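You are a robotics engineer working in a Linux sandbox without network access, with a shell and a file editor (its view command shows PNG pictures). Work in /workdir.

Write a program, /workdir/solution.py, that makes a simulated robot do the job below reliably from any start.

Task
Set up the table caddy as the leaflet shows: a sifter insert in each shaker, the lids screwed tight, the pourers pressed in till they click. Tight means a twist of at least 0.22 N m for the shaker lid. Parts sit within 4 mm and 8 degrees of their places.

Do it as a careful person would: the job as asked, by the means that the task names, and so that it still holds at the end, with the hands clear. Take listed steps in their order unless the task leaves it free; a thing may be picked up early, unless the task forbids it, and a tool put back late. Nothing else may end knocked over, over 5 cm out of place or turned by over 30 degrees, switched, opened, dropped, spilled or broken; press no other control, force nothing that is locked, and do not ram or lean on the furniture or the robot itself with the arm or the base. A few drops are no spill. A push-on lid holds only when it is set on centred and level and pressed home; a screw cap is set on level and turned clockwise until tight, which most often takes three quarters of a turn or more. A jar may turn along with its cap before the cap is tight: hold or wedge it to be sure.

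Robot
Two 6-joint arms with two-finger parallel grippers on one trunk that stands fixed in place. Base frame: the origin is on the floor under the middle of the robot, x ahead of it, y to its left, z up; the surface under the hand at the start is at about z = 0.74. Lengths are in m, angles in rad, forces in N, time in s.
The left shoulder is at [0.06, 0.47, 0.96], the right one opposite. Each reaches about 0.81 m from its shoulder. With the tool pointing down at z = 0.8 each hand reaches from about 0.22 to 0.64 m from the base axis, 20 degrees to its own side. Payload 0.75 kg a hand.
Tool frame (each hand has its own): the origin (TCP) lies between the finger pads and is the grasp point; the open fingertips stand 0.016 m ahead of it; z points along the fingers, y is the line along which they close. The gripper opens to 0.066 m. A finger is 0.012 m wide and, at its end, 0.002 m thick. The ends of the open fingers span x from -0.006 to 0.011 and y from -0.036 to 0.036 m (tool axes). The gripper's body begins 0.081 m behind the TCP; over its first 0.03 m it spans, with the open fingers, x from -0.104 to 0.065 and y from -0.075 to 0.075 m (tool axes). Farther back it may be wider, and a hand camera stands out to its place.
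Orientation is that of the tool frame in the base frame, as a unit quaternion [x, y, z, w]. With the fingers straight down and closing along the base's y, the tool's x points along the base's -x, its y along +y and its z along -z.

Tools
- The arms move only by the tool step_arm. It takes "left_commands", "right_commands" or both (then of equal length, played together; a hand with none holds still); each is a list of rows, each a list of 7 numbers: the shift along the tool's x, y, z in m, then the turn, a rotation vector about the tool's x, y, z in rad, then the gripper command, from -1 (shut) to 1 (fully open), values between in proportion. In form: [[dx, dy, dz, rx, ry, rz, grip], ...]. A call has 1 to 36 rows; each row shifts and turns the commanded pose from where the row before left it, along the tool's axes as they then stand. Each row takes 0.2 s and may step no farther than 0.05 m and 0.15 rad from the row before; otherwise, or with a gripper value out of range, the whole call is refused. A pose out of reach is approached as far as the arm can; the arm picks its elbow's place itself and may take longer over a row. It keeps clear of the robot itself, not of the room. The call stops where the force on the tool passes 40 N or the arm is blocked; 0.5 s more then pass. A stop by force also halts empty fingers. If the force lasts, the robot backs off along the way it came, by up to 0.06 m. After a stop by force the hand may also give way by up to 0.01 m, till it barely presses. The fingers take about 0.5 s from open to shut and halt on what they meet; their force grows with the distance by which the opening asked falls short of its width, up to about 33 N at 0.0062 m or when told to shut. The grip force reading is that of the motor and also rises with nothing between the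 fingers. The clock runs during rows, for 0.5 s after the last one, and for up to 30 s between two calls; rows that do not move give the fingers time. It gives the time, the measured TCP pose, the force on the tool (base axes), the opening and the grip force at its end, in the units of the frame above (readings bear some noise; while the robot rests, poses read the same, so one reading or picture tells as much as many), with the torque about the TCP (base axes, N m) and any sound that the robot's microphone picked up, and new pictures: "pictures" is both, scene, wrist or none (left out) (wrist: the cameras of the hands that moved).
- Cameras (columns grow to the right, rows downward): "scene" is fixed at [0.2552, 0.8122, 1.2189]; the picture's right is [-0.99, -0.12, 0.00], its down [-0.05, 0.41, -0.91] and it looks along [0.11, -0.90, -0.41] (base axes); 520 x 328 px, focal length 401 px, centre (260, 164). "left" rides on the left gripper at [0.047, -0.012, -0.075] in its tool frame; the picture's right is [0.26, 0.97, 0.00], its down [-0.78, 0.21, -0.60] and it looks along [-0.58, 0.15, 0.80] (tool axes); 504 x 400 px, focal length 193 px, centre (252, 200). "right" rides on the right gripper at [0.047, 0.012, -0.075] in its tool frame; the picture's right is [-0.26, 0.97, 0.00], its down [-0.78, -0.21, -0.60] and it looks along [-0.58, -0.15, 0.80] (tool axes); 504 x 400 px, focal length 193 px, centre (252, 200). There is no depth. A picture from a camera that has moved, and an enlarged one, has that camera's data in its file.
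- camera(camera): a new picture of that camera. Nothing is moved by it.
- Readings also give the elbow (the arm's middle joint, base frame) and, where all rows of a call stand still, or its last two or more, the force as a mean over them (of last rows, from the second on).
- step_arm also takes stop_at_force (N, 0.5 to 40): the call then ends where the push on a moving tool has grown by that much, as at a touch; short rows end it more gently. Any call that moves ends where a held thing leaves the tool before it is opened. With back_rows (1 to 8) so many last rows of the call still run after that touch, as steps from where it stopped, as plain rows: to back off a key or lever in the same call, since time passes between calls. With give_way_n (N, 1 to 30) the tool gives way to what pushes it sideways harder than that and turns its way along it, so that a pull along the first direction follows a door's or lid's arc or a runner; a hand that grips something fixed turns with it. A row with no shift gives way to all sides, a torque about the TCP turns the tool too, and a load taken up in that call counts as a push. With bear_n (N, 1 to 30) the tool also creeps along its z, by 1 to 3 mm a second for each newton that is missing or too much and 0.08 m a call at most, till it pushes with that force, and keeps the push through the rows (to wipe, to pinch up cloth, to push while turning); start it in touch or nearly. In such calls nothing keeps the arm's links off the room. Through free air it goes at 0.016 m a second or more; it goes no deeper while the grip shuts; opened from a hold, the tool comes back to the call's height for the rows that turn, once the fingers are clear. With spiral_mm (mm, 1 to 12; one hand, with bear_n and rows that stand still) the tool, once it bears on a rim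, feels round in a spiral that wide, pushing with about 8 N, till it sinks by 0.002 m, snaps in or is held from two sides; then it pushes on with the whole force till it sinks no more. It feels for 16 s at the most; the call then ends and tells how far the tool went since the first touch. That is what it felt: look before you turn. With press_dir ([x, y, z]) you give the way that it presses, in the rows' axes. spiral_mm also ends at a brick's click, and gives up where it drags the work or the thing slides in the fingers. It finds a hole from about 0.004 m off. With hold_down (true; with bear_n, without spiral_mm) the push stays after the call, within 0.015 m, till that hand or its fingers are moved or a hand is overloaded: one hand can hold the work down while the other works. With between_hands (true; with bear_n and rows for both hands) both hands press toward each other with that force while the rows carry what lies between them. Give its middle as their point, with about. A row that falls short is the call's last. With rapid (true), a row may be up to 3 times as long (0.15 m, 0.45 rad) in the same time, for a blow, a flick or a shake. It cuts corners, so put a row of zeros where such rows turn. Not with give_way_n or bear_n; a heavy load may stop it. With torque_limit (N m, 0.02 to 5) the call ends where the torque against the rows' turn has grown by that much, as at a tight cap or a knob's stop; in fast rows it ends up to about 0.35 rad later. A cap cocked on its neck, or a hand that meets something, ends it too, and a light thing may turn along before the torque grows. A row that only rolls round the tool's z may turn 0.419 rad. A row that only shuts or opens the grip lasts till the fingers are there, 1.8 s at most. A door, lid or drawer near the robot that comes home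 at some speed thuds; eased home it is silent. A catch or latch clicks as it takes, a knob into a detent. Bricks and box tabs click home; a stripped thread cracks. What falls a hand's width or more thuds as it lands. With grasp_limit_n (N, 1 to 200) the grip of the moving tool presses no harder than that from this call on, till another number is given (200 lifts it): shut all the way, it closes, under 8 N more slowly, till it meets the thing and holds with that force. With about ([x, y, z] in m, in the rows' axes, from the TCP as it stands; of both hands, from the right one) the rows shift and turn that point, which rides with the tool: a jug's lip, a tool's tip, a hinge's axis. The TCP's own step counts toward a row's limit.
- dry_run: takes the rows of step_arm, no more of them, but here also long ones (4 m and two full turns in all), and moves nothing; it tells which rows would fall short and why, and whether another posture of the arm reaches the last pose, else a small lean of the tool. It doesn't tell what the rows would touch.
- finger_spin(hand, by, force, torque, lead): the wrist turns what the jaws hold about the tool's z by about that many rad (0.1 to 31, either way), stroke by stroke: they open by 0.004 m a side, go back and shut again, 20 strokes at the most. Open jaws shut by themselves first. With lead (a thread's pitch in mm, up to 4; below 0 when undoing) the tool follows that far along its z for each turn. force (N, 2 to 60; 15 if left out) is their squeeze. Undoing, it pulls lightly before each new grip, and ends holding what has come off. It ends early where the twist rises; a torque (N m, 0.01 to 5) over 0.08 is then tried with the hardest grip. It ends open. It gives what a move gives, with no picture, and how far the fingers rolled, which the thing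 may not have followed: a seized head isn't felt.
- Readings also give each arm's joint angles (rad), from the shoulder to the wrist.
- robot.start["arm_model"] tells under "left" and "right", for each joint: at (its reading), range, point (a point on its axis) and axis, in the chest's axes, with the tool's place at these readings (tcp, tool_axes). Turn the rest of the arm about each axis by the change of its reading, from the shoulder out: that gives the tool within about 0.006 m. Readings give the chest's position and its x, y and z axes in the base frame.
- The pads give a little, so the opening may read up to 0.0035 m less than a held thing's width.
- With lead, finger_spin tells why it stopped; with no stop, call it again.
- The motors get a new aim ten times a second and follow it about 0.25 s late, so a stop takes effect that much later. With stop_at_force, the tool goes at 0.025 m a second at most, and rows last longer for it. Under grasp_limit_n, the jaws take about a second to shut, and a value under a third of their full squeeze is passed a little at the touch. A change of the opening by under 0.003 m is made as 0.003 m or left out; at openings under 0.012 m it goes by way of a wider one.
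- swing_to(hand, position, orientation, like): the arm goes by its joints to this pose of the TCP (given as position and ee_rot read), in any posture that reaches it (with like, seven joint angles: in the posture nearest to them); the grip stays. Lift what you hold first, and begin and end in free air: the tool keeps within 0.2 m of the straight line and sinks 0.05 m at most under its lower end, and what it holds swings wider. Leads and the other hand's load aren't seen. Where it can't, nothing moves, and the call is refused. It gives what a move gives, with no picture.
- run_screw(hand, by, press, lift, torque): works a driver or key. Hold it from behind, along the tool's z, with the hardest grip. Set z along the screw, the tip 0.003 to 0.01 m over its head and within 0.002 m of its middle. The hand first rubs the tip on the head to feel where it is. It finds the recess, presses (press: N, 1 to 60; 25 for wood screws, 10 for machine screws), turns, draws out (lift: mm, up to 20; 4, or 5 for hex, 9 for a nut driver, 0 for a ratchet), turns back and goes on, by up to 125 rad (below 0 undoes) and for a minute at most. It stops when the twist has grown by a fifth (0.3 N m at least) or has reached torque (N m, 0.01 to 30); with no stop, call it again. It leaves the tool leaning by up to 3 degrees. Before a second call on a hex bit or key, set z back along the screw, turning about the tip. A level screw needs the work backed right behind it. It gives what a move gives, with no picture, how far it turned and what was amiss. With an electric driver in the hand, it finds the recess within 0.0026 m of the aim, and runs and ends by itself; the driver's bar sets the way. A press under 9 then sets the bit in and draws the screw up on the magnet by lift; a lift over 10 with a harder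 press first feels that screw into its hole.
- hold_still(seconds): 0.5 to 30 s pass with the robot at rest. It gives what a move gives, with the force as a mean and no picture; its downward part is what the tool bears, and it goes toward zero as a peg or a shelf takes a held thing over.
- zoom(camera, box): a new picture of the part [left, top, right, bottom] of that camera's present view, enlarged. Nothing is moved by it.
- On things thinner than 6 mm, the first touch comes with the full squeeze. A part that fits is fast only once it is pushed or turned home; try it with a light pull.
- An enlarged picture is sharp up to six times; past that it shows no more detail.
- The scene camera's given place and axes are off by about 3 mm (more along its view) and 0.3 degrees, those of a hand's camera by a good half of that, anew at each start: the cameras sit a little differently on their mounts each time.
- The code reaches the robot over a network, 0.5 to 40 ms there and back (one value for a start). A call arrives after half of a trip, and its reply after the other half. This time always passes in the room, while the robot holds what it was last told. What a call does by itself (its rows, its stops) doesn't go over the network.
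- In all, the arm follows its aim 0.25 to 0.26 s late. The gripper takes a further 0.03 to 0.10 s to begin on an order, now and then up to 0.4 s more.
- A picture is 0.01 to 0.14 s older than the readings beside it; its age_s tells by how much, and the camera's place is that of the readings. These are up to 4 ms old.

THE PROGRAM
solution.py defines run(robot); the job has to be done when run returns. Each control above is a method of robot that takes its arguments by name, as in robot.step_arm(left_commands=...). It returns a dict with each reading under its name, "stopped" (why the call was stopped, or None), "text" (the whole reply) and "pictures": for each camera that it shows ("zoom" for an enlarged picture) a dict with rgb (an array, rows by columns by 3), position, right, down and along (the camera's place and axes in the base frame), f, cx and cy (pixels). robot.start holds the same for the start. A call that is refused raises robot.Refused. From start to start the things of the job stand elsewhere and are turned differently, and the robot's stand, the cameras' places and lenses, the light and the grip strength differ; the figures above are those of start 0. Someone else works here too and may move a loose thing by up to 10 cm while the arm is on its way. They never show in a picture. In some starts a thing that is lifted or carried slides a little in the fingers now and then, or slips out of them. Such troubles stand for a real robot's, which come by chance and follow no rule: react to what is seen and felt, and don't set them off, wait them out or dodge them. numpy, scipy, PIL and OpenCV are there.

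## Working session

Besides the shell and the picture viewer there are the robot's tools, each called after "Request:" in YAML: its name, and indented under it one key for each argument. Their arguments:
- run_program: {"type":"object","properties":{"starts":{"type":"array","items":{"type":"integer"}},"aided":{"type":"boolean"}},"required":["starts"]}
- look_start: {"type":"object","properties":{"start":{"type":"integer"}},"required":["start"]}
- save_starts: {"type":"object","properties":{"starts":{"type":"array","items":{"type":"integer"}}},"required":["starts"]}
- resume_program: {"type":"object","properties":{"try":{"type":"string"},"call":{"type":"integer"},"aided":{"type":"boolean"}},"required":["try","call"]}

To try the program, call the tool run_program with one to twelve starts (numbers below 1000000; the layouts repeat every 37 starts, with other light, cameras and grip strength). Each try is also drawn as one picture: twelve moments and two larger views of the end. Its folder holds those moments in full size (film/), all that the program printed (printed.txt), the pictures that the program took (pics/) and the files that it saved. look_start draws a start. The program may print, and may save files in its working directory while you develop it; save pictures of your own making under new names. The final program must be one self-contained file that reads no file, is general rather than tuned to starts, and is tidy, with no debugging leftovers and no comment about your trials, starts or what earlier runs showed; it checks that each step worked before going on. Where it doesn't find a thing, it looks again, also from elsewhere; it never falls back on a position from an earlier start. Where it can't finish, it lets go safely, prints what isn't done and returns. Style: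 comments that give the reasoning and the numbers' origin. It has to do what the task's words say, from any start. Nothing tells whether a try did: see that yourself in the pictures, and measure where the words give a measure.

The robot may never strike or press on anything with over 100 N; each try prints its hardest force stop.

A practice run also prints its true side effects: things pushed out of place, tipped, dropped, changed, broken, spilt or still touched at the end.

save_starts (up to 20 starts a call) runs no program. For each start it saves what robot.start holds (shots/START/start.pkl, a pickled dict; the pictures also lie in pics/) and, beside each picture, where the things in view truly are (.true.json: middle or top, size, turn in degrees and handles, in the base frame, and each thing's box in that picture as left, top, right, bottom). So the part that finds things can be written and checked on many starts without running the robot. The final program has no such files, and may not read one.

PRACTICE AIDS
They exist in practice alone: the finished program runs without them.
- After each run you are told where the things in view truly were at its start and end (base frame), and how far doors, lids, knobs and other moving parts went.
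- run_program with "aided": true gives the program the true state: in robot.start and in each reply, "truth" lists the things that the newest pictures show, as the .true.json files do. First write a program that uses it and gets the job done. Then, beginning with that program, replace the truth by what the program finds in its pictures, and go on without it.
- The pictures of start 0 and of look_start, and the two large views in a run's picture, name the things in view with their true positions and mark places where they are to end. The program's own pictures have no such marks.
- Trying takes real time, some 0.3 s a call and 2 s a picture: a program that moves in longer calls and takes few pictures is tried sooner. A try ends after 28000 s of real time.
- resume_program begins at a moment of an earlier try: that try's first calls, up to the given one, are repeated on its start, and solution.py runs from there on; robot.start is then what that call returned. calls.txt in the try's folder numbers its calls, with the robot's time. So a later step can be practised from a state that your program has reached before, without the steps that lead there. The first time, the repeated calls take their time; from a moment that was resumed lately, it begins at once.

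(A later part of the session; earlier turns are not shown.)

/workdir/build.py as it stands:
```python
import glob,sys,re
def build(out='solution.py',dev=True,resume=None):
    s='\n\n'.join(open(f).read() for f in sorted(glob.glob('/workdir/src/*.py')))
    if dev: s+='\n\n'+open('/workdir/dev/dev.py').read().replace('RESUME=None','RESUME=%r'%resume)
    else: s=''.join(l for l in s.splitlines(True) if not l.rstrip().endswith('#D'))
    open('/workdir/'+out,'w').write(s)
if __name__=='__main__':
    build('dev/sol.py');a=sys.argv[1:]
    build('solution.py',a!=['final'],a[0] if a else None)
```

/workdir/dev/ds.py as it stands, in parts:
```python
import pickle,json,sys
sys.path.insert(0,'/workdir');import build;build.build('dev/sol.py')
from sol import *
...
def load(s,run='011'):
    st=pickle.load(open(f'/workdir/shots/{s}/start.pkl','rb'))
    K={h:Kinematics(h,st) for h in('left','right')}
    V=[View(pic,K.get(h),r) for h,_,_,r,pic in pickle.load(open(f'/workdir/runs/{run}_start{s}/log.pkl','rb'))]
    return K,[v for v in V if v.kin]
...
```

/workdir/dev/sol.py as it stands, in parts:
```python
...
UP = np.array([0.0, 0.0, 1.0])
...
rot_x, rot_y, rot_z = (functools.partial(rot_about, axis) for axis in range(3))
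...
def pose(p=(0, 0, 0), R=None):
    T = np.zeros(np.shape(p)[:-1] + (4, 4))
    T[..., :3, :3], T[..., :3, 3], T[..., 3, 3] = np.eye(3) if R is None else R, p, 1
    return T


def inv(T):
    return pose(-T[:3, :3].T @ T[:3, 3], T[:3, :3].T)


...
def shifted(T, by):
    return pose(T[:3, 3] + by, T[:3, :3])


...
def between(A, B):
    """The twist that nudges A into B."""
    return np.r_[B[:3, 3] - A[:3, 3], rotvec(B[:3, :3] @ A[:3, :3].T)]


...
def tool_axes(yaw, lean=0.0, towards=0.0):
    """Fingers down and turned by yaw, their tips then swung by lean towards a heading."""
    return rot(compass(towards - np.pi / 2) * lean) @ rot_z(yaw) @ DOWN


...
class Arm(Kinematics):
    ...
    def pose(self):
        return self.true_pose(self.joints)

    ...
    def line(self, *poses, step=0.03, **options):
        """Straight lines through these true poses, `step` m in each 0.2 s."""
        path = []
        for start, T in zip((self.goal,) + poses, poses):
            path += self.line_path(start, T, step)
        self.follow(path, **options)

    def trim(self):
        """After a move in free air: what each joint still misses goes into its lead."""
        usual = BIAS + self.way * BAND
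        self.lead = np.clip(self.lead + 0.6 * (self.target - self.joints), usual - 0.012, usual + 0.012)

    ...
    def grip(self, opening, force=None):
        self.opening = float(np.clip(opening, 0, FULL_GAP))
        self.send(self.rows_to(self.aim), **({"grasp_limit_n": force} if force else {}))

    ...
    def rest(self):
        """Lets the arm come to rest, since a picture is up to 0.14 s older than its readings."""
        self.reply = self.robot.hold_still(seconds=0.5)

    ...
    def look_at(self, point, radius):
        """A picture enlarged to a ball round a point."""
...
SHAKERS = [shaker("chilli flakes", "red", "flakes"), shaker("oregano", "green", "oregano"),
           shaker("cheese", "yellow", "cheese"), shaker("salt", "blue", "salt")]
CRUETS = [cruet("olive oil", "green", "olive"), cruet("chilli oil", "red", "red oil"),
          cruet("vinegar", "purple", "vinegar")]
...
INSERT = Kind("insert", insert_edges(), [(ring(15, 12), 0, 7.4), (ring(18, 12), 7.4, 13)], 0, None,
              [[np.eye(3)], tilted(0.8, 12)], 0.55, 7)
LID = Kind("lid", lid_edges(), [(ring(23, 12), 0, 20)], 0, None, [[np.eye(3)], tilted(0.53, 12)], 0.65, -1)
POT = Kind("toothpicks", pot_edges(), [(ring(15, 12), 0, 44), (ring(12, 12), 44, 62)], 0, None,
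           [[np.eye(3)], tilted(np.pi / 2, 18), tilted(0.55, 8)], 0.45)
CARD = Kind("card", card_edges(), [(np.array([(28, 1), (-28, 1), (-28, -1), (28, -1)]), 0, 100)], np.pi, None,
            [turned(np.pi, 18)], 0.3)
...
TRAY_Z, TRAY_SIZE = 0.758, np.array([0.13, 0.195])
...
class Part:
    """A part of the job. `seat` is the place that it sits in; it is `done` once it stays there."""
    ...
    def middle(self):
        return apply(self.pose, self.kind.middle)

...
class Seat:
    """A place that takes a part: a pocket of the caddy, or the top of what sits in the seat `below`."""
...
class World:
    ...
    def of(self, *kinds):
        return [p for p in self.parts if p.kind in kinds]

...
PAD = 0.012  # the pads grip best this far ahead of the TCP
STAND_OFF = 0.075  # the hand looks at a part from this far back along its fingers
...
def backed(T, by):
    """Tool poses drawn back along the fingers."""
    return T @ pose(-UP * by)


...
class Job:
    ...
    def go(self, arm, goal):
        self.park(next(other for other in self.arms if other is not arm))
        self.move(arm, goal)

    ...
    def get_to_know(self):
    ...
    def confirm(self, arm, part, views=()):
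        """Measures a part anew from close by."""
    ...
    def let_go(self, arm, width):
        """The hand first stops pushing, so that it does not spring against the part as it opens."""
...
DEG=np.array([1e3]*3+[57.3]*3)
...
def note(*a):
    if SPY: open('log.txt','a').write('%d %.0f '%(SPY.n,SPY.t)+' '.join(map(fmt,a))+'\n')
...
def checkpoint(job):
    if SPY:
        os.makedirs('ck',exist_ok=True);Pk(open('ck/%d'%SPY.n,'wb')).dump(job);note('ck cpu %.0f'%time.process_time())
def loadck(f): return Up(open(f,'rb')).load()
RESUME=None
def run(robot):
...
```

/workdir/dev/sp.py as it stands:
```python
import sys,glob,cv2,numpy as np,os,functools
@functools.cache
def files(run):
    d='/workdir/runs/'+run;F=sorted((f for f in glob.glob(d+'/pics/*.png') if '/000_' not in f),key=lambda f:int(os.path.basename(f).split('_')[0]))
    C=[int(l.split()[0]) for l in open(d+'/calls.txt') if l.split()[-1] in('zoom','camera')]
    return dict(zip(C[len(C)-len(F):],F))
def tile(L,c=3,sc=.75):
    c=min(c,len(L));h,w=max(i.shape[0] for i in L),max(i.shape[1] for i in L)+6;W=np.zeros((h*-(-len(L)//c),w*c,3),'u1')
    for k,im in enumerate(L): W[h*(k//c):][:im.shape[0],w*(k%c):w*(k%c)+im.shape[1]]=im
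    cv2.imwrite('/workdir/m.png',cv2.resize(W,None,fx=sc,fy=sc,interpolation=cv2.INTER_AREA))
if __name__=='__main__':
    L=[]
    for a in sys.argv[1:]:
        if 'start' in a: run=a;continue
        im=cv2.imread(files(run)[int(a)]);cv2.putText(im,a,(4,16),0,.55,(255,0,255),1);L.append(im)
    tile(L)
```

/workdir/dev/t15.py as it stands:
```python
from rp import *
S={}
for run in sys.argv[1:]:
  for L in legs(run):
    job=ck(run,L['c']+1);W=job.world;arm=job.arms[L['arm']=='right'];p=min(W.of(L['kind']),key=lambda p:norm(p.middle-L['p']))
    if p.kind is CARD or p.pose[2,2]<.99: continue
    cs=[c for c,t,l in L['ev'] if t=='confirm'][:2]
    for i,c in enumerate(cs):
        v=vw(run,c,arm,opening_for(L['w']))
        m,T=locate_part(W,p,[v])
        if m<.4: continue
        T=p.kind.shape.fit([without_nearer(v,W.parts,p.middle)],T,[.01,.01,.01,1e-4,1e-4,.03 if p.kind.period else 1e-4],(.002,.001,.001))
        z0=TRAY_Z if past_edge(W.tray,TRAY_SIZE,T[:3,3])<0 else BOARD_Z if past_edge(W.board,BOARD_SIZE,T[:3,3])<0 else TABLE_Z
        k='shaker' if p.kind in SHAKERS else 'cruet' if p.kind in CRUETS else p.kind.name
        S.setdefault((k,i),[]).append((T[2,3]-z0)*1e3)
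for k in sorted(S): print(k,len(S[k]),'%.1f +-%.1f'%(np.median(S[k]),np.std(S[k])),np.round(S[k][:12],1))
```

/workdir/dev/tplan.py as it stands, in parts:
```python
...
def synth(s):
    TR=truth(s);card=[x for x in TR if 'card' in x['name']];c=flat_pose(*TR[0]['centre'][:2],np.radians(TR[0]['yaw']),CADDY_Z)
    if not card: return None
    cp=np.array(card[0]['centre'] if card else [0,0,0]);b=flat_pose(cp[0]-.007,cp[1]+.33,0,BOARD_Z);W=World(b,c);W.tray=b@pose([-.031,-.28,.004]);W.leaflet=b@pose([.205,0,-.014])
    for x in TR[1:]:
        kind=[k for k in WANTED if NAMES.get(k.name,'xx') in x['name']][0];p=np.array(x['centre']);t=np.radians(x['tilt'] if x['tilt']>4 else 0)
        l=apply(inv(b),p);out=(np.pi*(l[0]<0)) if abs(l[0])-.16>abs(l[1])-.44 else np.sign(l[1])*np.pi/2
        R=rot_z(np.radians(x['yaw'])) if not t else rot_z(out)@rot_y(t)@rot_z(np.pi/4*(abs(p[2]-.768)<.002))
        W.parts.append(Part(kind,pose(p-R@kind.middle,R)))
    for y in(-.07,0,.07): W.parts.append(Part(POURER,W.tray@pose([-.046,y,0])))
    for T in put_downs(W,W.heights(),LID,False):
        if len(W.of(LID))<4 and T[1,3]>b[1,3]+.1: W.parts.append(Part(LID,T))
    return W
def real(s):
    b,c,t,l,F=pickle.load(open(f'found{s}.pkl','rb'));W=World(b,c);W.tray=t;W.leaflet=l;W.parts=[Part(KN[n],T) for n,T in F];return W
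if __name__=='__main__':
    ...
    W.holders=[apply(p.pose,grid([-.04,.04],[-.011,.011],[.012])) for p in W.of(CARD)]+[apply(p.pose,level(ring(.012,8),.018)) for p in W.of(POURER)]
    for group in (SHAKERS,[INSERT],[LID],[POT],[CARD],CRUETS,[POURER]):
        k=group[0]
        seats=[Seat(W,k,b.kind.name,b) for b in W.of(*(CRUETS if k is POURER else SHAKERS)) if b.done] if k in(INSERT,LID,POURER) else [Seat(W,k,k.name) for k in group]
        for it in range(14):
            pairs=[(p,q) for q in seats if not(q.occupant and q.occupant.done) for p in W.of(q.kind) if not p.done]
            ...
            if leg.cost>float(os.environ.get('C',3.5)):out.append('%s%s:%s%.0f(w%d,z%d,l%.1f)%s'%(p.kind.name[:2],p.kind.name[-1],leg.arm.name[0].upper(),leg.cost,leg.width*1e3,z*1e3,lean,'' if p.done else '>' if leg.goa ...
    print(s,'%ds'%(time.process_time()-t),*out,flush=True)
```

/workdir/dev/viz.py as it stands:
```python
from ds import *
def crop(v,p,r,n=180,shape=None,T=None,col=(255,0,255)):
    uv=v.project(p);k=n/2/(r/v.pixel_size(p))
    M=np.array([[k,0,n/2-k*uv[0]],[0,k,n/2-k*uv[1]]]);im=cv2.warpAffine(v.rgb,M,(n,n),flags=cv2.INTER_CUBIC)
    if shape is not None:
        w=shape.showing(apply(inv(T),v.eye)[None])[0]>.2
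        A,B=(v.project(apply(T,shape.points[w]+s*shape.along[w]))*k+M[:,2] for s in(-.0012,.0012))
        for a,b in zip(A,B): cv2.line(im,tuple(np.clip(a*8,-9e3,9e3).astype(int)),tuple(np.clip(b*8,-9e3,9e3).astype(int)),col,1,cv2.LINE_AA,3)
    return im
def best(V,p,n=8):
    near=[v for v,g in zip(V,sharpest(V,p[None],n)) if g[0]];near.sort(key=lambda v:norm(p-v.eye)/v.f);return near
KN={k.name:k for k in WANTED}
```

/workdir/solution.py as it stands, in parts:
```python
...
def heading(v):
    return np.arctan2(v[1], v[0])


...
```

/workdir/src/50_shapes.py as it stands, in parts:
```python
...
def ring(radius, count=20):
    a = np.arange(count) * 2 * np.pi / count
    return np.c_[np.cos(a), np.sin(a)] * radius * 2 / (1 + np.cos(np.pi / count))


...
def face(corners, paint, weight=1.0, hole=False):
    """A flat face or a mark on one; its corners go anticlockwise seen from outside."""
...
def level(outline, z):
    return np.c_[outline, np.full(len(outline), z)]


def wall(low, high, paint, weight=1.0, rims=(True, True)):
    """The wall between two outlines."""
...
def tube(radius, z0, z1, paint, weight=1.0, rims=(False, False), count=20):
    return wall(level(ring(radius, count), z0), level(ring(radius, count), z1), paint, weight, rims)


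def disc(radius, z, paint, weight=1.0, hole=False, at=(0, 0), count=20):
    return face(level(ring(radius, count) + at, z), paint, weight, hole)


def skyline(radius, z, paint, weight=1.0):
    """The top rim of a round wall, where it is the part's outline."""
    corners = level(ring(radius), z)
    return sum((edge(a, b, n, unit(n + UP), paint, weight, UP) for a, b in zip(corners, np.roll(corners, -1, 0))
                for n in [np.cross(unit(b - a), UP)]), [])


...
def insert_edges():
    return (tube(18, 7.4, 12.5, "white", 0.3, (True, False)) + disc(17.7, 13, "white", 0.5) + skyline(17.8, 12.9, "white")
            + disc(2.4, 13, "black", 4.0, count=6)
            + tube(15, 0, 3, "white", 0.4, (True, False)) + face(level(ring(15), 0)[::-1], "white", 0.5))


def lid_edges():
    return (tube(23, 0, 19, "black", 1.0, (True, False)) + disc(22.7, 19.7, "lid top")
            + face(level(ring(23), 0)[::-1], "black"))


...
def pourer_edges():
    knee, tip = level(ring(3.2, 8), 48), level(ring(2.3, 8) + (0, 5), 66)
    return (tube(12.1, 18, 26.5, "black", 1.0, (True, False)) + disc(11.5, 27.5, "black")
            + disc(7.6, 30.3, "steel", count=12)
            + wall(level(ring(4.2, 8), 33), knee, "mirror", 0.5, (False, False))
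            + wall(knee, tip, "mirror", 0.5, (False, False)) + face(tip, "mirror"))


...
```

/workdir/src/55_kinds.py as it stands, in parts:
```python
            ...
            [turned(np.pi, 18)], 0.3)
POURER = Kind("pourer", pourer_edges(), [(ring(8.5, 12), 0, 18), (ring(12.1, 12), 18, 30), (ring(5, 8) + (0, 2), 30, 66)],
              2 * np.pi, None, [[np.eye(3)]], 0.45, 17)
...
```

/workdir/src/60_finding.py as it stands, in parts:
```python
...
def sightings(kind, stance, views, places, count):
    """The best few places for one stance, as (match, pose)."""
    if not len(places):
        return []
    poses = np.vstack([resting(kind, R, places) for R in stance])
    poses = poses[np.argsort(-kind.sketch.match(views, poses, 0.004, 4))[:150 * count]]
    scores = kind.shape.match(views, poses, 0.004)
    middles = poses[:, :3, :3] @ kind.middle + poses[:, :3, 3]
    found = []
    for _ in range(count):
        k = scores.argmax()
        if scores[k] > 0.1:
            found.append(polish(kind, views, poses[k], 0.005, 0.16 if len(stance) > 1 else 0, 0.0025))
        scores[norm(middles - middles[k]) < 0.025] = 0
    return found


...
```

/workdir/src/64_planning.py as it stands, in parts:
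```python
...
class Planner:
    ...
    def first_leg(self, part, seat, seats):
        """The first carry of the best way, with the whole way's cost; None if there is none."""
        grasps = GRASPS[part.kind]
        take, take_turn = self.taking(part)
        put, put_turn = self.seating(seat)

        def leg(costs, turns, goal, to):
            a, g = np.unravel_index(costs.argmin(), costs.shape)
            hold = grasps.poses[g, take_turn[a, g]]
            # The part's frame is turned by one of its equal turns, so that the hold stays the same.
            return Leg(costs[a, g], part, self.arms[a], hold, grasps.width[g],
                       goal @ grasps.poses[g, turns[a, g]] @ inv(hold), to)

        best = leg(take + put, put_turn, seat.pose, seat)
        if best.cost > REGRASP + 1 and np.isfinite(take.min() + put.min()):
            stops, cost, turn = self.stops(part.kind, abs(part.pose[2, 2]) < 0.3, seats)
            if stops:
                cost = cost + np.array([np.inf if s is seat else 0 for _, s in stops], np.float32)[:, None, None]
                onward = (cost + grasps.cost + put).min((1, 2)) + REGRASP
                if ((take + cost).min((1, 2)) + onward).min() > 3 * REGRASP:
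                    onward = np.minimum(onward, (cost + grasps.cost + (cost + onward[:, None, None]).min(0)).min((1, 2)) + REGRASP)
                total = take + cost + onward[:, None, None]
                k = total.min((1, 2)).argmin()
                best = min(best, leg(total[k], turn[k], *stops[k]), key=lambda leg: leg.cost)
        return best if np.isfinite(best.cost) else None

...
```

View /workdir/m.png

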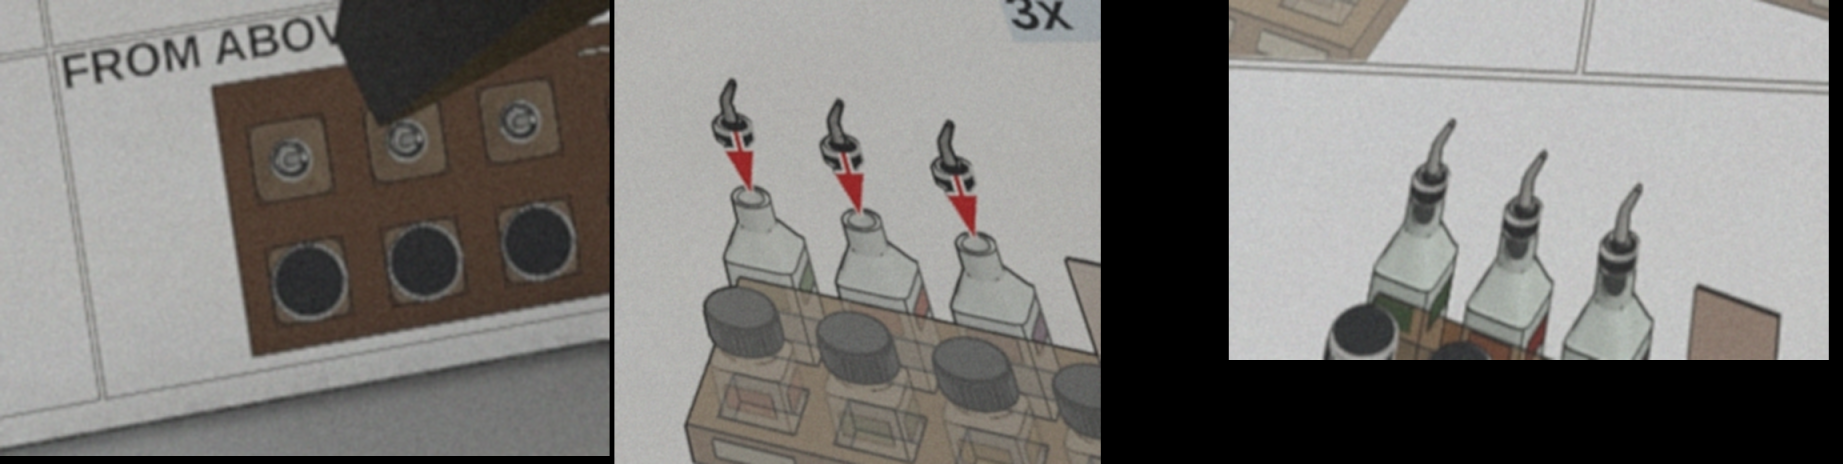

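```bash
cd /workdir; export OMP_NUM_THREADS=1 OPENBLAS_NUM_THREADS=1
python3 - <<'E'
import re
def sub(f,a,b):
    s=open(f).read();assert s.count(a)==1,(f,a,s.count(a));open(f,'w').write(s.replace(a,b))
f='src/50_shapes.py'
sub(f,'''    knee, tip = level(ring(3.2, 8), 48), level(ring(2.3, 8) + (0, 5), 66)
    return (tube(12.1, 18, 26.5, "black", 1.0, (True, False)) + disc(11.5, 27.5, "black")
            + disc(7.6, 30.3, "steel", count=12)
            + wall(level(ring(4.2, 8), 33), knee''','''    """Its spout bends towards x."""
    knee, tip = level(ring(3.3, 8), 47), level(ring(2.5, 8) + (8.5, 0), 62.5)
    return (tube(12.3, 18.4, 26.5, "black", 1.0, (True, False)) + disc(12, 27.5, "black")
            + disc(7.8, 30.2, "steel", count=12)
            + wall(level(ring(4.3, 8), 33), knee''')
sub(f,'''tube(18, 7.4, 12.5, "white", 0.3, (True, False)) + disc(17.7, 13, "white", 0.5) + skyline(17.8, 12.9, "white")
            + disc(2.4, 13, "black", 4.0, count=6)
            + tube(15, 0, 3, "white", 0.4, (True, False))''','''tube(18, 7, 12.2, "white", 0.3, (True, False)) + disc(18.2, 12.5, "white", 0.5) + skyline(18.1, 12.6, "white")
            + disc(2.4, 12.5, "black", 4.0, count=6)
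            + tube(14.7, 0, 3, "white", 0.4, (True, False))''')
sub(f,'''tube(23, 0, 19, "black", 1.0, (True, False)) + disc(22.7, 19.7, "lid top")
            + face(level(ring(23), 0)[::-1], "black"))''','''tube(22.5, 0.5, 19, "black", 1.0, (True, False)) + disc(22.3, 19.6, "lid top")
            + face(level(ring(22.5), 0.5)[::-1], "black"))''')
sub('src/55_kinds.py','(ring(5, 8) + (0, 2), 30, 66)]','(ring(8, 8) + (3.5, 0), 30, 64)]')
sub('src/60_finding.py','''0.005, 0.16 if len(stance) > 1 else 0, 0.0025))''','''0.005, turn, 0.0025))''')
sub('src/60_finding.py','''    found = []
    for _ in range(count):''','''    # A standing pourer's heading shows only in its thin spout, which the wide search cannot see.
    found, turn = [], 0.16 if len(stance) > 1 else np.pi if kind is POURER else 0
    for _ in range(count):''')
E
python3 build.py; cd dev; python3 t15.py 037_start46 037_start71 037_start73; python3 t4.py 46 71; python3 - <<'E'
from viz import *
for s in (46,71):
    b,c,t,l,F=pickle.load(open(f'found{s}.pkl','rb'));print([(round(np.degrees(heading(T[:,0]))),T[:3,3]) for n,T in F if n=='pourer'])
E
grep -n "pourer\|grip" ../runs/031_start5/solution.py | tail -20; cat ../runs/031_start5/printed.txt | head -30
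```

```text
('cruet', 0) 8 -0.1 +-2.3 [ 1.3 -0.2 -0.  -1.1  6.7  0.5 -0.3 -0.3]
('cruet', 1) 8 0.8 +-1.9 [ 2.8 -0.1  2.7  0.4  5.7  1.2  0.   0.4]
('insert', 0) 12 1.1 +-1.3 [ 2.3  0.6 -0.2 -0.2  4.2  1.3  0.9  0.5 -1.3  1.6  1.8  1.8]
('insert', 1) 13 0.6 +-1.1 [ 1.4  0.4 -0.   0.1 -0.8  3.5  0.9  0.6  0.3 -1.1  1.1  1.3]
('lid', 0) 18 -1.0 +-0.8 [-0.4  0.3 -0.9  0.8 -0.7 -1.4 -1.  -1.  -0.1 -1.5 -1.2 -2. ]
('lid', 1) 15 -1.0 +-0.8 [-0.1  0.5 -1.   0.8 -0.6 -1.3 -0.6 -1.3 -1.5 -1.9 -1.1 -1.6]
('pourer', 0) 48 6.1 +-1.9 [4.2 3.4 7.2 4.7 6.6 2.9 7.4 6.2 3.6 5.9 7.9 5.7]
('pourer', 1) 44 5.2 +-2.0 [2.5 2.8 4.7 3.5 5.2 2.5 5.2 5.3 2.7 5.1 6.  9.5]
('shaker', 0) 11 -1.1 +-0.7 [-0.6 -1.1 -1.9 -2.4 -1.3  0.3 -1.2 -0.8 -1.  -1.5 -0.9]
('shaker', 1) 11 -0.2 +-0.9 [-0.   0.2 -1.1 -2.1 -1.2  1.6 -0.6  0.1  0.2 -0.3 -0.2]
('toothpicks', 0) 1 -0.3 +-0.0 [-0.3]
('toothpicks', 1) 1 -0.2 +-0.0 [-0.2]
46 20 8s int67/45*3 sat66/89*5 chl61/89*3 MISS [] [] 1.6 [-0.029 -0.278  0.04 ] [ 0.19  -0.005 -0.033]
71 20 8s che71/89 chl67/89*4 MISS [] [] 1.3 [-0.031 -0.28   0.04 ] [ 0.206 -0.055 -0.085]
302540
[(-91, array([ 0.372, -0.423,  0.758])), (-91, array([ 0.373, -0.283,  0.758])), (-91, array([ 0.373, -0.353,  0.759]))]
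[(-89, array([ 0.379, -0.299,  0.758])), (-87, array([ 0.378, -0.229,  0.759])), (-90, array([ 0.379, -0.369,  0.758]))]
306:    def grip(self, opening, force=None):
763:    T=O@G;a.opening=w;a.line(shifted(a.true_pose(a.target),UP*max(0,.89-a.pose[2,3])));a.travel(pose(np.r_[T[:2,3],.89],T[:3,:3]));a.line(shifted(T,UP*.03));a.trim();a.line(shifted(T,UP*.012),step=.008);a.trim();a.line(T,step=.005);st(a,'at',T);a.grip(0,force);st(a,'grip');G=inv(O)@a.pose
779:    T=O@grasp(.075,0,.3);R.line(pose([.288,-.504,1.0],T[:3,:3]));R.line(shifted(T,UP*.08));R.trim();R.line(T,step=.008);st(R,'at',T);R.grip(0);st(R,'grip');G=inv(O)@R.pose
782:    seat(R,G,M,unit(np.array([-1.,-1,0])),.030,.12,.003,.003,.019,.002);st(R,'in');R.grip(.066);R.line(shifted(R.true_pose(R.target),UP*.1),step=.015)
785:    R.line(pose([.375,-.47,1.0],T[:3,:3]));R.line(shifted(T,UP*.08));snapv(R,'pourer',O[:3,3]+UP*.03,.05);R.opening=.05;R.trim();R.line(T,step=.008);st(R,'at',T);R.grip(0);st(R,'grip');G=inv(O)@R.pose
788:    print(tru(R,'pourer',M[:3,3]+UP*.04),tru(R,'vinegar'))
at [ 0.2819 -0.5068  0.8417] err [ 0.7 -1.   1.2] [ 0.2 -0.4 -0. ] F [0.7, 0.1, 5.1] T [0.01, 0.25, 0.06] g 0.0661 0.0
grip [ 0.2815 -0.507   0.8412]  F [-1.6, -1.7, 6.9] T [0.09, 0.12, -0.05] g 0.0445 24.2
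[ 0.1 -0.7 -0.6] [ 1.1  0.6 -1.6] [-1.   0.  -7.3] [ -0.1   0.1 -18.9] 5.9
in [ 0.4984 -0.1582  0.8503]  F [2.4, 1.8, 5.9] T [-0.27, 0.43, -0.09] g 0.0445 24.3
(array([ 0.505, -0.156,  0.823]), 90.0, 0) (array([ 0.475, -0.12 ,  0.768]), -90.0, 0)
at [ 0.3691 -0.473   0.793 ] err [ 0.9 -0.7  0.5] [-0.1 -0.2 -0.1] F [2.0, 1.0, 6.1] T [-0.02, 0.28, 0.04] g 0.0496 0.2
grip [ 0.3689 -0.4715  0.7926]  F [1.7, 0.0, 4.4] T [-0.04, 0.32, 0.07] g 0.0162 24.1
None (array([ 0.505, -0.156,  0.823]), 90.0, 0)
```

```bash
cd /workdir; export OMP_NUM_THREADS=1 OPENBLAS_NUM_THREADS=1; cat > build.py <<'E'
import glob,sys,re
def build(out='solution.py',dev=True,resume=None,extra=()):
    s='\n\n'.join(open(f).read() for f in sorted(glob.glob('/workdir/src/*.py')))
    if dev: s+='\n\n'+open('/workdir/dev/dev.py').read().replace('RESUME=None','RESUME=%r'%resume)+''.join(open(f).read() for f in extra)
    else: s=''.join(l for l in s.splitlines(True) if not l.rstrip().endswith('#D'))
    open('/workdir/'+out,'w').write(s)
if __name__=='__main__':
    build('dev/sol.py');a=sys.argv[1:]
    build('solution.py',a!=['final'],next((x for x in a if '/ck/' in x),None),[x for x in a if x.endswith('.py')])
E
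cat > dev/x1.py <<'E'
def work(self):
    if self.world is None: self.get_to_know()
    checkpoint(self);W=self.world;arm=self.arms[1];P=sorted(W.of(POURER),key=lambda p:-p.middle[1])
    for part,(z,lean,force) in zip([P[0],P[1],P[2],P[0],P[1],P[2]],[(.024,.3,8),(.024,0,200),(.022,.15,200),(.024,-.3,8),(.026,0,15),(.020,0,200)]):
        G=pose(UP*z,tool_axes(0,lean,0));G=inv(part.pose)@shifted(backed(G,PAD),part.pose[:3,3])
        arm.opening=.04;self.go(arm,backed(part.pose@G,STAND_OFF));self.confirm(arm,part);part.pose[2,3]=TRAY_Z;T=part.pose@G
        arm.line(backed(T,.03),step=.015);arm.trim();arm.line(backed(T,.012),step=.008);arm.trim();arm.line(T,step=.005)
        def st(t):
            arm.rest();arm.look_at(part.middle,.045);note(t,z,lean,force,'gap',arm.gap,arm.reply['right_finger_force'],between(T,arm.pose)*DEG)
        st('at');arm.grip(0,force);st('grip');arm.grip(0,200);st('full')
        arm.line(shifted(T,UP*.008),step=.004);st('lift');arm.line(T,step=.004);arm.rest();note('down',arm.gap);self.let_go(arm,.026)
Job.work=work
E
python3 build.py dev/x1.py
```

```text
(no output)
```

Request:
run_program:
  starts: [46]

```text
start 46: the program ran to its end; ended at 247 s after 303 calls; force stops 0; side effects: none; picture: runs/038_start46/film.png
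truly, at the start (base frame, m): wooden caddy block middle [0.475, -0.07, 0.768], turned -90.0 degrees; chilli flakes shaker middle [0.545, 0.257, 0.793], turned -90.0 degrees; sifter insert middle [0.444, 0.262, 0.76], turned 11.0 degrees; oregano shaker middle [0.533, 0.165, 0.793], turned 60.0 degrees; sifter insert middle [0.465, 0.121, 0.76], turned -90.0 degrees; hard cheese shaker middle [0.484, 0.326, 0.793], turned 159.0 degrees; sifter insert middle [0.614, 0.186, 0.754], turned 13.0 degrees; salt shaker middle [0.667, 0.247, 0.762], turned 72.0 degrees; sifter insert middle [0.316, 0.245, 0.76], turned -117.0 degrees; olive oil cruet middle [0.332, -0.486, 0.815], turned -167.0 degrees; chilli oil cruet middle [0.692, -0.369, 0.762], turned -6.0 degrees; vinegar cruet middle [0.29, -0.174, 0.815], turned -27.0 degrees; toothpick pot middle [0.292, -0.419, 0.785], turned -19.0 degrees; table card middle [0.453, -0.4, 0.808], turned -90.0 degrees; shaker lid middle [0.317, 0.346, 0.764], turned -46.0 degrees; shaker lid middle [0.386, 0.194, 0.764], turned -52.0 degrees
truly, at the end (base frame, m): wooden caddy block middle [0.475, -0.07, 0.768], turned -90.0 degrees; chilli flakes shaker middle [0.545, 0.257, 0.793], turned -90.0 degrees; sifter insert middle [0.444, 0.262, 0.76], turned 12.0 degrees; oregano shaker middle [0.533, 0.165, 0.793], turned 60.0 degrees; sifter insert middle [0.465, 0.121, 0.76], turned -90.0 degrees; hard cheese shaker middle [0.484, 0.326, 0.793], turned 159.0 degrees; sifter insert middle [0.615, 0.186, 0.754], turned 15.0 degrees; salt shaker middle [0.667, 0.247, 0.762], turned 72.0 degrees; sifter insert middle [0.316, 0.245, 0.76], turned -117.0 degrees; olive oil cruet middle [0.332, -0.487, 0.815], turned -168.0 degrees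; chilli oil cruet middle [0.692, -0.369, 0.762], turned -6.0 degrees; vinegar cruet middle [0.29, -0.174, 0.815], turned -27.0 degrees; toothpick pot middle [0.292, -0.419, 0.785], turned -19.0 degrees; table card middle [0.448, -0.401, 0.808], turned -91.0 degrees; shaker lid middle [0.317, 0.346, 0.764], turned -46.0 degrees; shaker lid middle [0.386, 0.194, 0.764], turned -52.0 degrees
t 247.2 cpu 19
```

```bash
cd /workdir; grep -v " way " runs/038_start46/log.txt | tail -42; cd dev; python3 sp.py 038_start46 $(grep -E " (at|grip|lift) " ../runs/038_start46/log.txt | cut -d' ' -f1 | head -9)
```

```text
164 109 found 20 []
164 109 ck cpu 18
168 132 confirm pourer 0.723 [-2.8 -1.1 1.3 -0.0 -0.0 1.1]
173 136 at 0.024 0.3 8 gap 0.04 0 [0.0 1.5 0.4 0.0 -0.1 0.1]
176 139 grip 0.024 0.3 8 gap 0.0204 5.5 [2.4 0.6 0.5 0.3 -0.3 -0.1]
179 142 full 0.024 0.3 8 gap 0.0156 33.1 [2.3 0.6 0.4 0.2 -0.4 -0.2]
182 144 lift 0.024 0.3 8 gap 0.0156 33 [1.5 -0.3 10.8 -0.0 -0.3 -0.2]
184 146 down 0.0156
191 152 confirm pourer 0.7244 [-2.1 -0.2 1.4 -0.0 0.0 2.3]
196 157 at 0.024 0 200 gap 0.0396 0 [-0.1 -0.4 0.2 0.4 -0.0 0.1]
199 159 grip 0.024 0 200 gap 0.0155 33.2 [-0.2 -0.1 0.0 0.2 -0.1 -0.2]
202 161 full 0.024 0 200 gap 0.0155 32.9 [-0.2 -0.1 0.0 0.2 -0.1 -0.1]
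205 163 lift 0.024 0 200 gap 0.0155 32.9 [1.3 0.1 10.9 0.1 -0.3 0.2]
207 165 down 0.0155
214 171 confirm pourer 0.6841 [-2.8 -0.3 1.8 -0.0 -0.0 -1.8]
219 176 at 0.022 0.15 200 gap 0.0405 0.1 [10.0 3.1 13.9 -0.2 -2.6 2.4]
222 178 grip 0.022 0.15 200 gap 0.0022 33.2 [10.8 3.4 13.4 -0.7 -2.6 3.1]
225 180 full 0.022 0.15 200 gap 0.0021 33 [11.0 3.4 13.4 -0.7 -2.6 3.1]
228 182 lift 0.022 0.15 200 gap 0.0021 32.7 [7.7 2.2 15.5 0.2 -1.7 0.4]
230 184 down 0.0019
237 190 confirm pourer 0.808 [0.6 1.4 1.4 -0.0 0.0 2.6]
242 194 at 0.024 -0.3 8 gap 0.0398 0.1 [0.0 -1.0 -0.8 -0.2 -0.0 0.2]
245 197 grip 0.024 -0.3 8 gap 0.0197 6.5 [-2.4 -0.4 -2.7 -0.2 0.7 0.3]
248 200 full 0.024 -0.3 8 gap 0.0153 32.8 [-2.3 -0.2 -2.8 -0.0 0.7 0.4]
251 202 lift 0.024 -0.3 8 gap 0.0153 32.9 [-0.4 -0.3 7.1 -0.3 0.1 0.2]
253 204 down 0.0153
260 210 confirm pourer 0.7481 [-0.3 1.1 1.4 -0.0 -0.0 -3.6]
265 215 at 0.026 0 15 gap 0.0404 0.1 [-0.2 0.2 0.5 -0.1 -0.0 -0.1]
268 218 grip 0.026 0 15 gap 0.0175 14.9 [-1.3 -0.3 -1.0 -0.2 0.3 -0.3]
271 220 full 0.026 0 15 gap 0.0156 33.1 [-1.2 -0.3 -1.0 -0.3 0.2 -0.4]
274 222 lift 0.026 0 15 gap 0.0156 32.9 [-0.3 0.3 9.4 -0.1 -0.1 0.3]
276 225 down 0.0156
283 230 confirm pourer 0.6639 [-0.9 1.1 2.0 -0.0 0.0 4.4]
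288 235 at 0.02 0 200 gap 0.0396 0 [-0.1 -0.0 -0.3 0.1 0.0 0.0]
291 237 grip 0.02 0 200 gap 0.0236 32.3 [0.0 -0.0 -0.5 0.1 -0.1 0.1]
294 239 full 0.02 0 200 gap 0.0236 32.8 [0.0 -0.0 -0.5 0.1 -0.1 0.1]
297 241 lift 0.02 0 200 gap 0.0235 32.4 [-0.8 1.1 7.5 -0.2 0.1 -0.2]
299 243 down 0.0235
```

View /workdir/m.png

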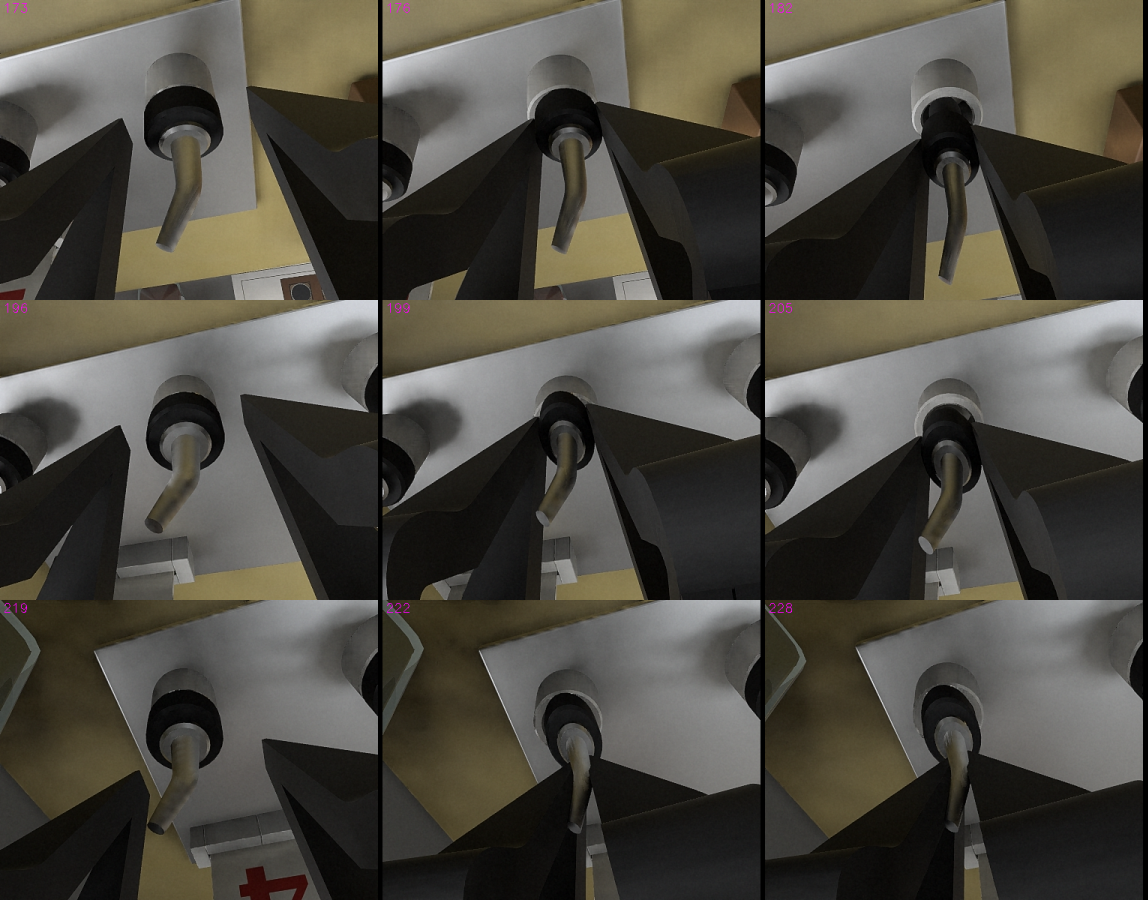

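```bash
cd /workdir; export OMP_NUM_THREADS=1 OPENBLAS_NUM_THREADS=1
cd dev; python3 - <<'E'
s=open('tplan.py').read()
s=s.replace("W.tray@pose([-.046,y,0])","W.tray@pose([-.046,y,0],rot_z(-np.pi/2))")
s=s.replace("W.parts=[Part(KN[n],T) for n,T in F];return W","W.parts=[Part(KN[n],pose(T[:3,3],t[:3,:3]@rot_z(-np.pi/2)) if n=='pourer' else T) for n,T in F];return W")
s=s.replace("""    for group in (SHAKERS,[INSERT],[LID],[POT],[CARD],CRUETS,[POURER]):
        k=group[0]
        seats=[Seat(W,k,b.kind.name,b) for b in W.of(*(CRUETS if k is POURER else SHAKERS)) if b.done] if k in(INSERT,LID,POURER) else [Seat(W,k,k.name) for k in group]
""","""    for seats in W.steps:
        k=seats[0].kind
""")
s=s.replace("print(s,'%ds'","print(s,'c %.2f %.2f %d'%(*W.caddy[:2,3],np.degrees(heading(W.caddy[:,1]))),'%ds'")
open('tplan.py','w').write(s)
E
(C=7 python3 tplan.py $(seq 0 18) > o1 &  C=7 python3 tplan.py $(seq 19 36) > o2; wait); cat o1 o2 | cut -c1-210
```

```text
0 c 0.47 -0.07 0 7s chl:R8(w45,z56,l2.1)>_
1 c 0.35 -0.02 -6 1s
2 c 0.45 0.03 85 5s sat:L9(w45,z44,l1.9)>_ tos:R7(w30,z35,l0.5)> 
   STUCK card [ 0.453 -0.35   0.808] take [inf  0.] [inf  0.] put [0.56  0.083 0.762] [ 0. inf] [ 0. inf]
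3 c 0.56 -0.01 1 8s 
   STUCK insert [0.691 0.261 0.754] take [inf inf] [ 0. inf] put [ 0.518 -0.12   0.833] [3. 0.] [1. 0.] 
   STUCK card [ 0.541 -0.344  0.808] take [inf  0.] [inf  0.] put [ 0.624 -0.118  0.762] [inf inf] [inf inf] vir:R14(w45,z18,l2.4)>_ 
   STUCK olive oil [ 0.47  -0.55   0.768] take [inf  3.] [inf  0.] put [0.586 0.092 0.762] [ 0. inf] [0. 3.] por:R8(w24,z23,l0.7)
4 c 0.47 -0.02 0 2s 
   STUCK chilli oil [ 0.697 -0.235  0.762] take [inf inf] [inf  0.] put [0.505 0.015 0.762] [0. 0.] [0. 0.] 
   STUCK pourer [ 0.369 -0.37   0.79 ] take [inf  1.] [inf  0.] put [0.505 0.085 0.866] [0. 1.] [0. 0.]
5 c 0.47 -0.12 0 3s
6 c 0.50 -0.03 -178 9s che:L9(w45,z16,l1.6)>_
7 c 0.50 -0.01 92 4s sat:L16(w45,z16,l2.4)>_ 
   STUCK lid [0.562 0.229 0.764] take [ 0. inf] [ 0. inf] put [ 0.606 -0.051  0.835] [inf  0.] [1. 0.] 
   STUCK toothpicks [ 0.491 -0.182  0.785] take [inf  0.] [inf  0.] put [0.604 0.011 0.762] [ 1. inf] [0. 1.] 
   STUCK card [ 0.553 -0.35   0.808] take [inf  0.] [inf  0.] put [0.603 0.055 0.762] [ 0. inf] [ 0. inf] 
   STUCK chilli oil [ 0.695 -0.546  0.768] take [inf inf] [inf  0.] put [0.464 0.016 0.762] [0. 0.] [0. 0.]
8 c 0.48 -0.08 103 14s sat:L10(w45,z44,l2.1)>_ 
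   STUCK insert [0.538 0.233 0.76 ] take [ 0. inf] [ 0. inf] put [ 0.594 -0.1    0.833] [inf  0.] [inf  0.] 
   STUCK toothpicks [ 0.626 -0.513  0.755] take [inf  6.] [inf  0.] put [ 0.58  -0.04   0.762] [ 1. inf] [1. 0.] 
   STUCK chilli oil [ 0.444 -0.543  0.768] take [inf  3.] [inf  0.] put [ 0.441 -0.062  0.762] [0. 0.] [0. 0.] 
   STUCK pourer [ 0.419 -0.23   0.79 ] take [inf  0.] [inf  0.] put [ 0.509 -0.046  0.866] [0. 0.] [0. 0.]
9 c 0.47 -0.07 0 11s sat:L12(w45,z44,l2.1)>_ chl:R8(w45,z56,l2.1)>_
10 c 0.53 -0.07 0 4s por:R8(w24,z24,l0.6)
11 c 0.42 -0.07 -70 2s tos:R7(w30,z35,l-1.6)>_
12 c 0.51 -0.09 85 4s 
   STUCK insert [0.485 0.17  0.76 ] take [ 0. inf] [ 0. inf] put [ 0.611 -0.145  0.833] [inf  0.] [inf  0.] lid:L10(w46,z12,l0.3)> 
   STUCK toothpicks [ 0.667 -0.379  0.785] take [inf  1.] [inf  0.] put [ 0.616 -0.083  0.762] [inf inf] [inf  0.] 
   STUCK card [ 0.553 -0.35   0.808] take [inf  0.] [inf  0.] put [ 0.62  -0.039  0.762] [inf  7.] [inf  2.]
13 c 0.53 -0.04 0 2s 
   STUCK pourer [ 0.419 -0.37   0.79 ] take [inf  0.] [inf  0.] put [0.555 0.061 0.866] [0. 1.] [0. 0.]
14 c 0.47 -0.12 0 8s oll:R8(w45,z38,l2.4)>_
15 c 0.47 -0.02 0 6s oll:R11(w45,z18,l2.1)>_ 
   STUCK pourer [ 0.369 -0.37   0.79 ] take [inf  1.] [inf  0.] put [0.505 0.085 0.866] [0. 1.] [0. 0.]
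16 c 0.49 -0.04 -170 4s 
   STUCK chilli oil [ 0.714 -0.27   0.762] take [inf inf] [inf  0.] put [ 0.467 -0.075  0.762] [0. 0.] [0. 0.]
17 c 0.47 -0.03 -178 4s
18 c 0.47 -0.12 0 4s
19 c 0.47 -0.02 0 2s 
   STUCK pourer [ 0.369 -0.37   0.79 ] take [inf  1.] [inf  0.] put [0.505 0.085 0.866] [0. 1.] [0. 0.]
20 c 0.44 -0.05 90 3s 
   STUCK vinegar [ 0.662 -0.564  0.762] take [inf inf] [inf  0.] put [ 0.475 -0.021  0.762] [0. 0.] [0. 0.]
21 c 0.47 -0.02 0 5s che:L8(w45,z44,l1.9)>_ 
   STUCK pourer [ 0.369 -0.37   0.79 ] take [inf  1.] [inf  0.] put [0.505 0.085 0.866] [0. 1.] [0. 0.]
22 c 0.46 -0.05 179 8s 
   STUCK chilli oil [ 0.584 -0.56   0.762] take [inf  2.] [inf  0.] put [ 0.427 -0.08   0.762] [0. 0.] [0. 0.]
23 c 0.53 -0.02 0 2s 
   STUCK pourer [ 0.419 -0.37   0.79 ] take [inf  0.] [inf  0.] put [0.555 0.085 0.866] [0. 2.] [0. 0.]
24 c 0.53 -0.02 0 7s oll:R11(w45,z18,l2.2)>_ vir:R11(w45,z18,l2.2)>_ 
   STUCK pourer [ 0.419 -0.37   0.79 ] take [inf  0.] [inf  0.] put [0.555 0.085 0.866] [0. 2.] [0. 0.]
25 c 0.45 -0.03 -92 9s 
   STUCK cheese [0.665 0.374 0.768] take [ 3. inf] [ 0. inf] put [0.412 0.018 0.762] [0. 0.] [0. 0.] 
   STUCK vinegar [ 0.531 -0.561  0.762] take [inf  2.] [inf  0.] put [ 0.41  -0.054  0.762] [0. 0.] [0. 0.]
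26 c 0.47 -0.02 0 6s che:L8(w45,z44,l1.9)>_ 
   STUCK pourer [ 0.369 -0.37   0.79 ] take [inf  1.] [inf  0.] put [0.505 0.085 0.866] [0. 1.] [0. 0.]
27 c 0.53 -0.07 0 10s tos:R17(w30,z18,l2.1)>_ tos:L8(w30,z35,l1.1)> 
   STUCK olive oil [ 0.485 -0.598  0.768] take [inf  3.] [inf  0.] put [0.555 0.035 0.762] [0. 1.] [0. 0.] por:R8(w24,z24,l0.6)
28 c 0.53 -0.12 0 10s tos:R12(w30,z35,l2.1)>_ tos:L7(w30,z35,l0.9)> vir:R11(w45,z56,l2.1)>_ 
   STUCK chilli oil [ 0.756 -0.356  0.762] take [inf inf] [inf  0.] put [ 0.555 -0.085  0.762] [2. 0.] [0. 0.]
30 c 0.47 -0.07 0 4s
31 c 0.47 -0.12 0 9s che:L13(w45,z16,l2.4)>_ oll:R8(w45,z73,l2.1)>_
32 c 0.47 -0.02 0 2s 
   STUCK pourer [ 0.369 -0.37   0.79 ] take [inf  1.] [inf  0.] put [0.505 0.085 0.866] [0. 1.] [0. 0.]
33 c 0.57 -0.02 0 5s 
   STUCK toothpicks [ 0.411 -0.363  0.785] take [inf  2.] [inf  0.] put [ 0.595 -0.125  0.762] [inf inf] [inf  0.] 
   STUCK card [ 0.553 -0.35   0.808] take [inf  0.] [inf  0.] put [ 0.639 -0.125  0.762] [inf inf] [inf inf] oll:R10(w24,z113,l1.3)> por:R9(w24,z23,l0.7)
34 c 0.47 -0.02 0 10s che:L8(w45,z32,l1.8)>_ chl:R11(w45,z18,l2.1)>_ 
   STUCK pourer [ 0.369 -0.37   0.79 ] take [inf  1.] [inf  0.] put [0.505 0.085 0.866] [0. 1.] [0. 0.]
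35 c 0.47 -0.02 0 7s tos:R7(w30,z35,l1.3)>_ vir:R11(w45,z38,l2.2)>_ 
   STUCK pourer [ 0.369 -0.37   0.79 ] take [inf  1.] [inf  0.] put [0.505 0.085 0.866] [0. 1.] [0. 0.]
36 c 0.47 -0.02 0 7s oll:R10(w45,z38,l2.2)>_ chl:R11(w45,z18,l2.1)>_ 
   STUCK pourer [ 0.369 -0.37   0.79 ] take [inf  1.] [inf  0.] put [0.505 0.085 0.866] [0. 1.] [0. 0.]
```

```bash
cd /workdir/dev; export OMP_NUM_THREADS=1 OPENBLAS_NUM_THREADS=1; sed -i 's/                cost = cost + np.array(\[np.inf if s is seat else 0 for _, s in stops\], np.float32)\[:, None, None\]/XXDEL/; /XXDEL/d' ../src/64_planning.py
(python3 t4.py 37 40 45 51 57 > o1 & python3 t4.py 61 62 64 65 73 > o2; wait); cat o1 o2 | cut -c1-150; (C=9 python3 tplan.py 37 40 45 46 51 57 > o1 &  C=9 python3 tplan.py 61 62 64 65 71 73 > o2; wait); cat o1 o2 | cut -c1-210
```

```text
37 20 8s lid76/31 tos48*9!t31 chl67/89*4 MISS [] [] 1.6 [-0.032 -0.281 -0.04 ] [ 0.21  -0.033 -0.087]
40 20 8s cad44*3 oll50/89*3 vir40/89*3 int59/49*4 MISS [] [] 1.2 [-0.033 -0.281  0.04 ] [0.222 0.016 0.085]
45 20 11s sat51/89 chl61/89*4 tos65/90*2 MISS [] [] 1.2 [-0.031 -0.278  0.04 ] [ 0.204 -0.06  -0.126]
51 18 7s chs44 MISS ['sifter insert', 'olive oil cruet'] [(np.float64(0.93), 'insert', array([0.612, 0.239, 0.756])), (np.float64(0.74), 'insert', arr
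57 20 11s cad37 vir48/89*6 tos61/90 MISS [] [] 1.3 [-0.032 -0.28   0.   ] [ 0.21  -0.037  0.063]
311996
61 20 9s oro44*2 lid71/33? lid68/33? cad38 oll43/89*3 vir40/89*9 MISS [] [] 1.6 [-0.03  -0.278  0.04 ] [ 0.204 -0.017  0.06 ]
62 20 8s lid75/28 che73/89*3 vir57/89*3 MISS [] [] 1.2 [-0.029 -0.279 -0.04 ] [ 0.209  0.036 -0.02 ]
64 20 10s sat42 cad44*3 oll51/89*2 lid73/29 tos47/89 MISS [] [] 1.2 [-0.032 -0.277  0.04 ] [ 0.214 -0.04   0.081]
65 19 11s lid76/35? lid67/29? cad39*2 chl61/89*3 vir51/89*6 MISS ['toothpick pot'] [(np.float64(0.9), 'toothpicks', array([ 0.705, -0.503,  0.751])), 
73 20 9s int64/44*4 oll52/89*5 chl63/89*6 int62/44*3 MISS [] [] 1.3 [-0.031 -0.281  0.04 ] [ 0.204  0.009 -0.131]
354004
37 c 0.48 -0.07 0 6s
40 c 0.56 -0.02 0 9s 
   STUCK insert [0.702 0.256 0.755] take [ 2. inf] [ 0. inf] put [ 0.524 -0.124  0.833] [4. 0.] [1. 0.] 
   STUCK card [ 0.546 -0.348  0.805] take [inf  0.] [inf  0.] put [ 0.63  -0.123  0.762] [inf inf] [inf inf] vir:R15(w45,z18,l2.4)>_ 
   STUCK olive oil [ 0.473 -0.554  0.767] take [inf  3.] [inf  0.] put [0.593 0.087 0.762] [ 0. inf] [ 0. inf]
45 c 0.48 -0.08 102 15s sat:L11(w45,z16,l1.9)>_ 
   STUCK toothpicks [ 0.622 -0.516  0.755] take [inf  3.] [inf  0.] put [ 0.577 -0.042  0.762] [ 1. inf] [1. 0.]
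46 c 0.48 -0.07 0 10s sat:L10(w45,z32,l1.9)>_ chl:R10(w45,z18,l1.9)>_
51 c 0.48 -0.12 0 4s
57 c 0.44 -0.05 90 6s
61 c 0.53 -0.02 0 6s oll:R9(w45,z18,l2.2)>_
62 c 0.45 -0.03 -91 9s 
   STUCK cheese [0.671 0.373 0.769] take [ 3. inf] [ 0. inf] put [0.415 0.017 0.762] [0. 0.] [0. 0.] 
   STUCK vinegar [ 0.531 -0.564  0.763] take [inf  2.] [inf  0.] put [ 0.413 -0.055  0.762] [0. 0.] [0. 0.]
64 c 0.54 -0.07 0 9s 
   STUCK toothpicks [ 0.71  -0.396  0.754] take [inf  2.] [inf  0.] put [ 0.555 -0.175  0.762] [inf  0.] [inf  0.] 
   STUCK olive oil [ 0.493 -0.599  0.769] take [inf  3.] [inf  0.] put [0.566 0.035 0.762] [0. 1.] [0. 0.]
65 c 0.53 -0.12 0 9s chl:R11(w45,z38,l2.2)>_
71 c 0.48 -0.02 0 10s
73 c 0.47 -0.01 0 7s oll:R11(w45,z56,l2.2)>_ chl:R12(w45,z38,l2.1)>_
```

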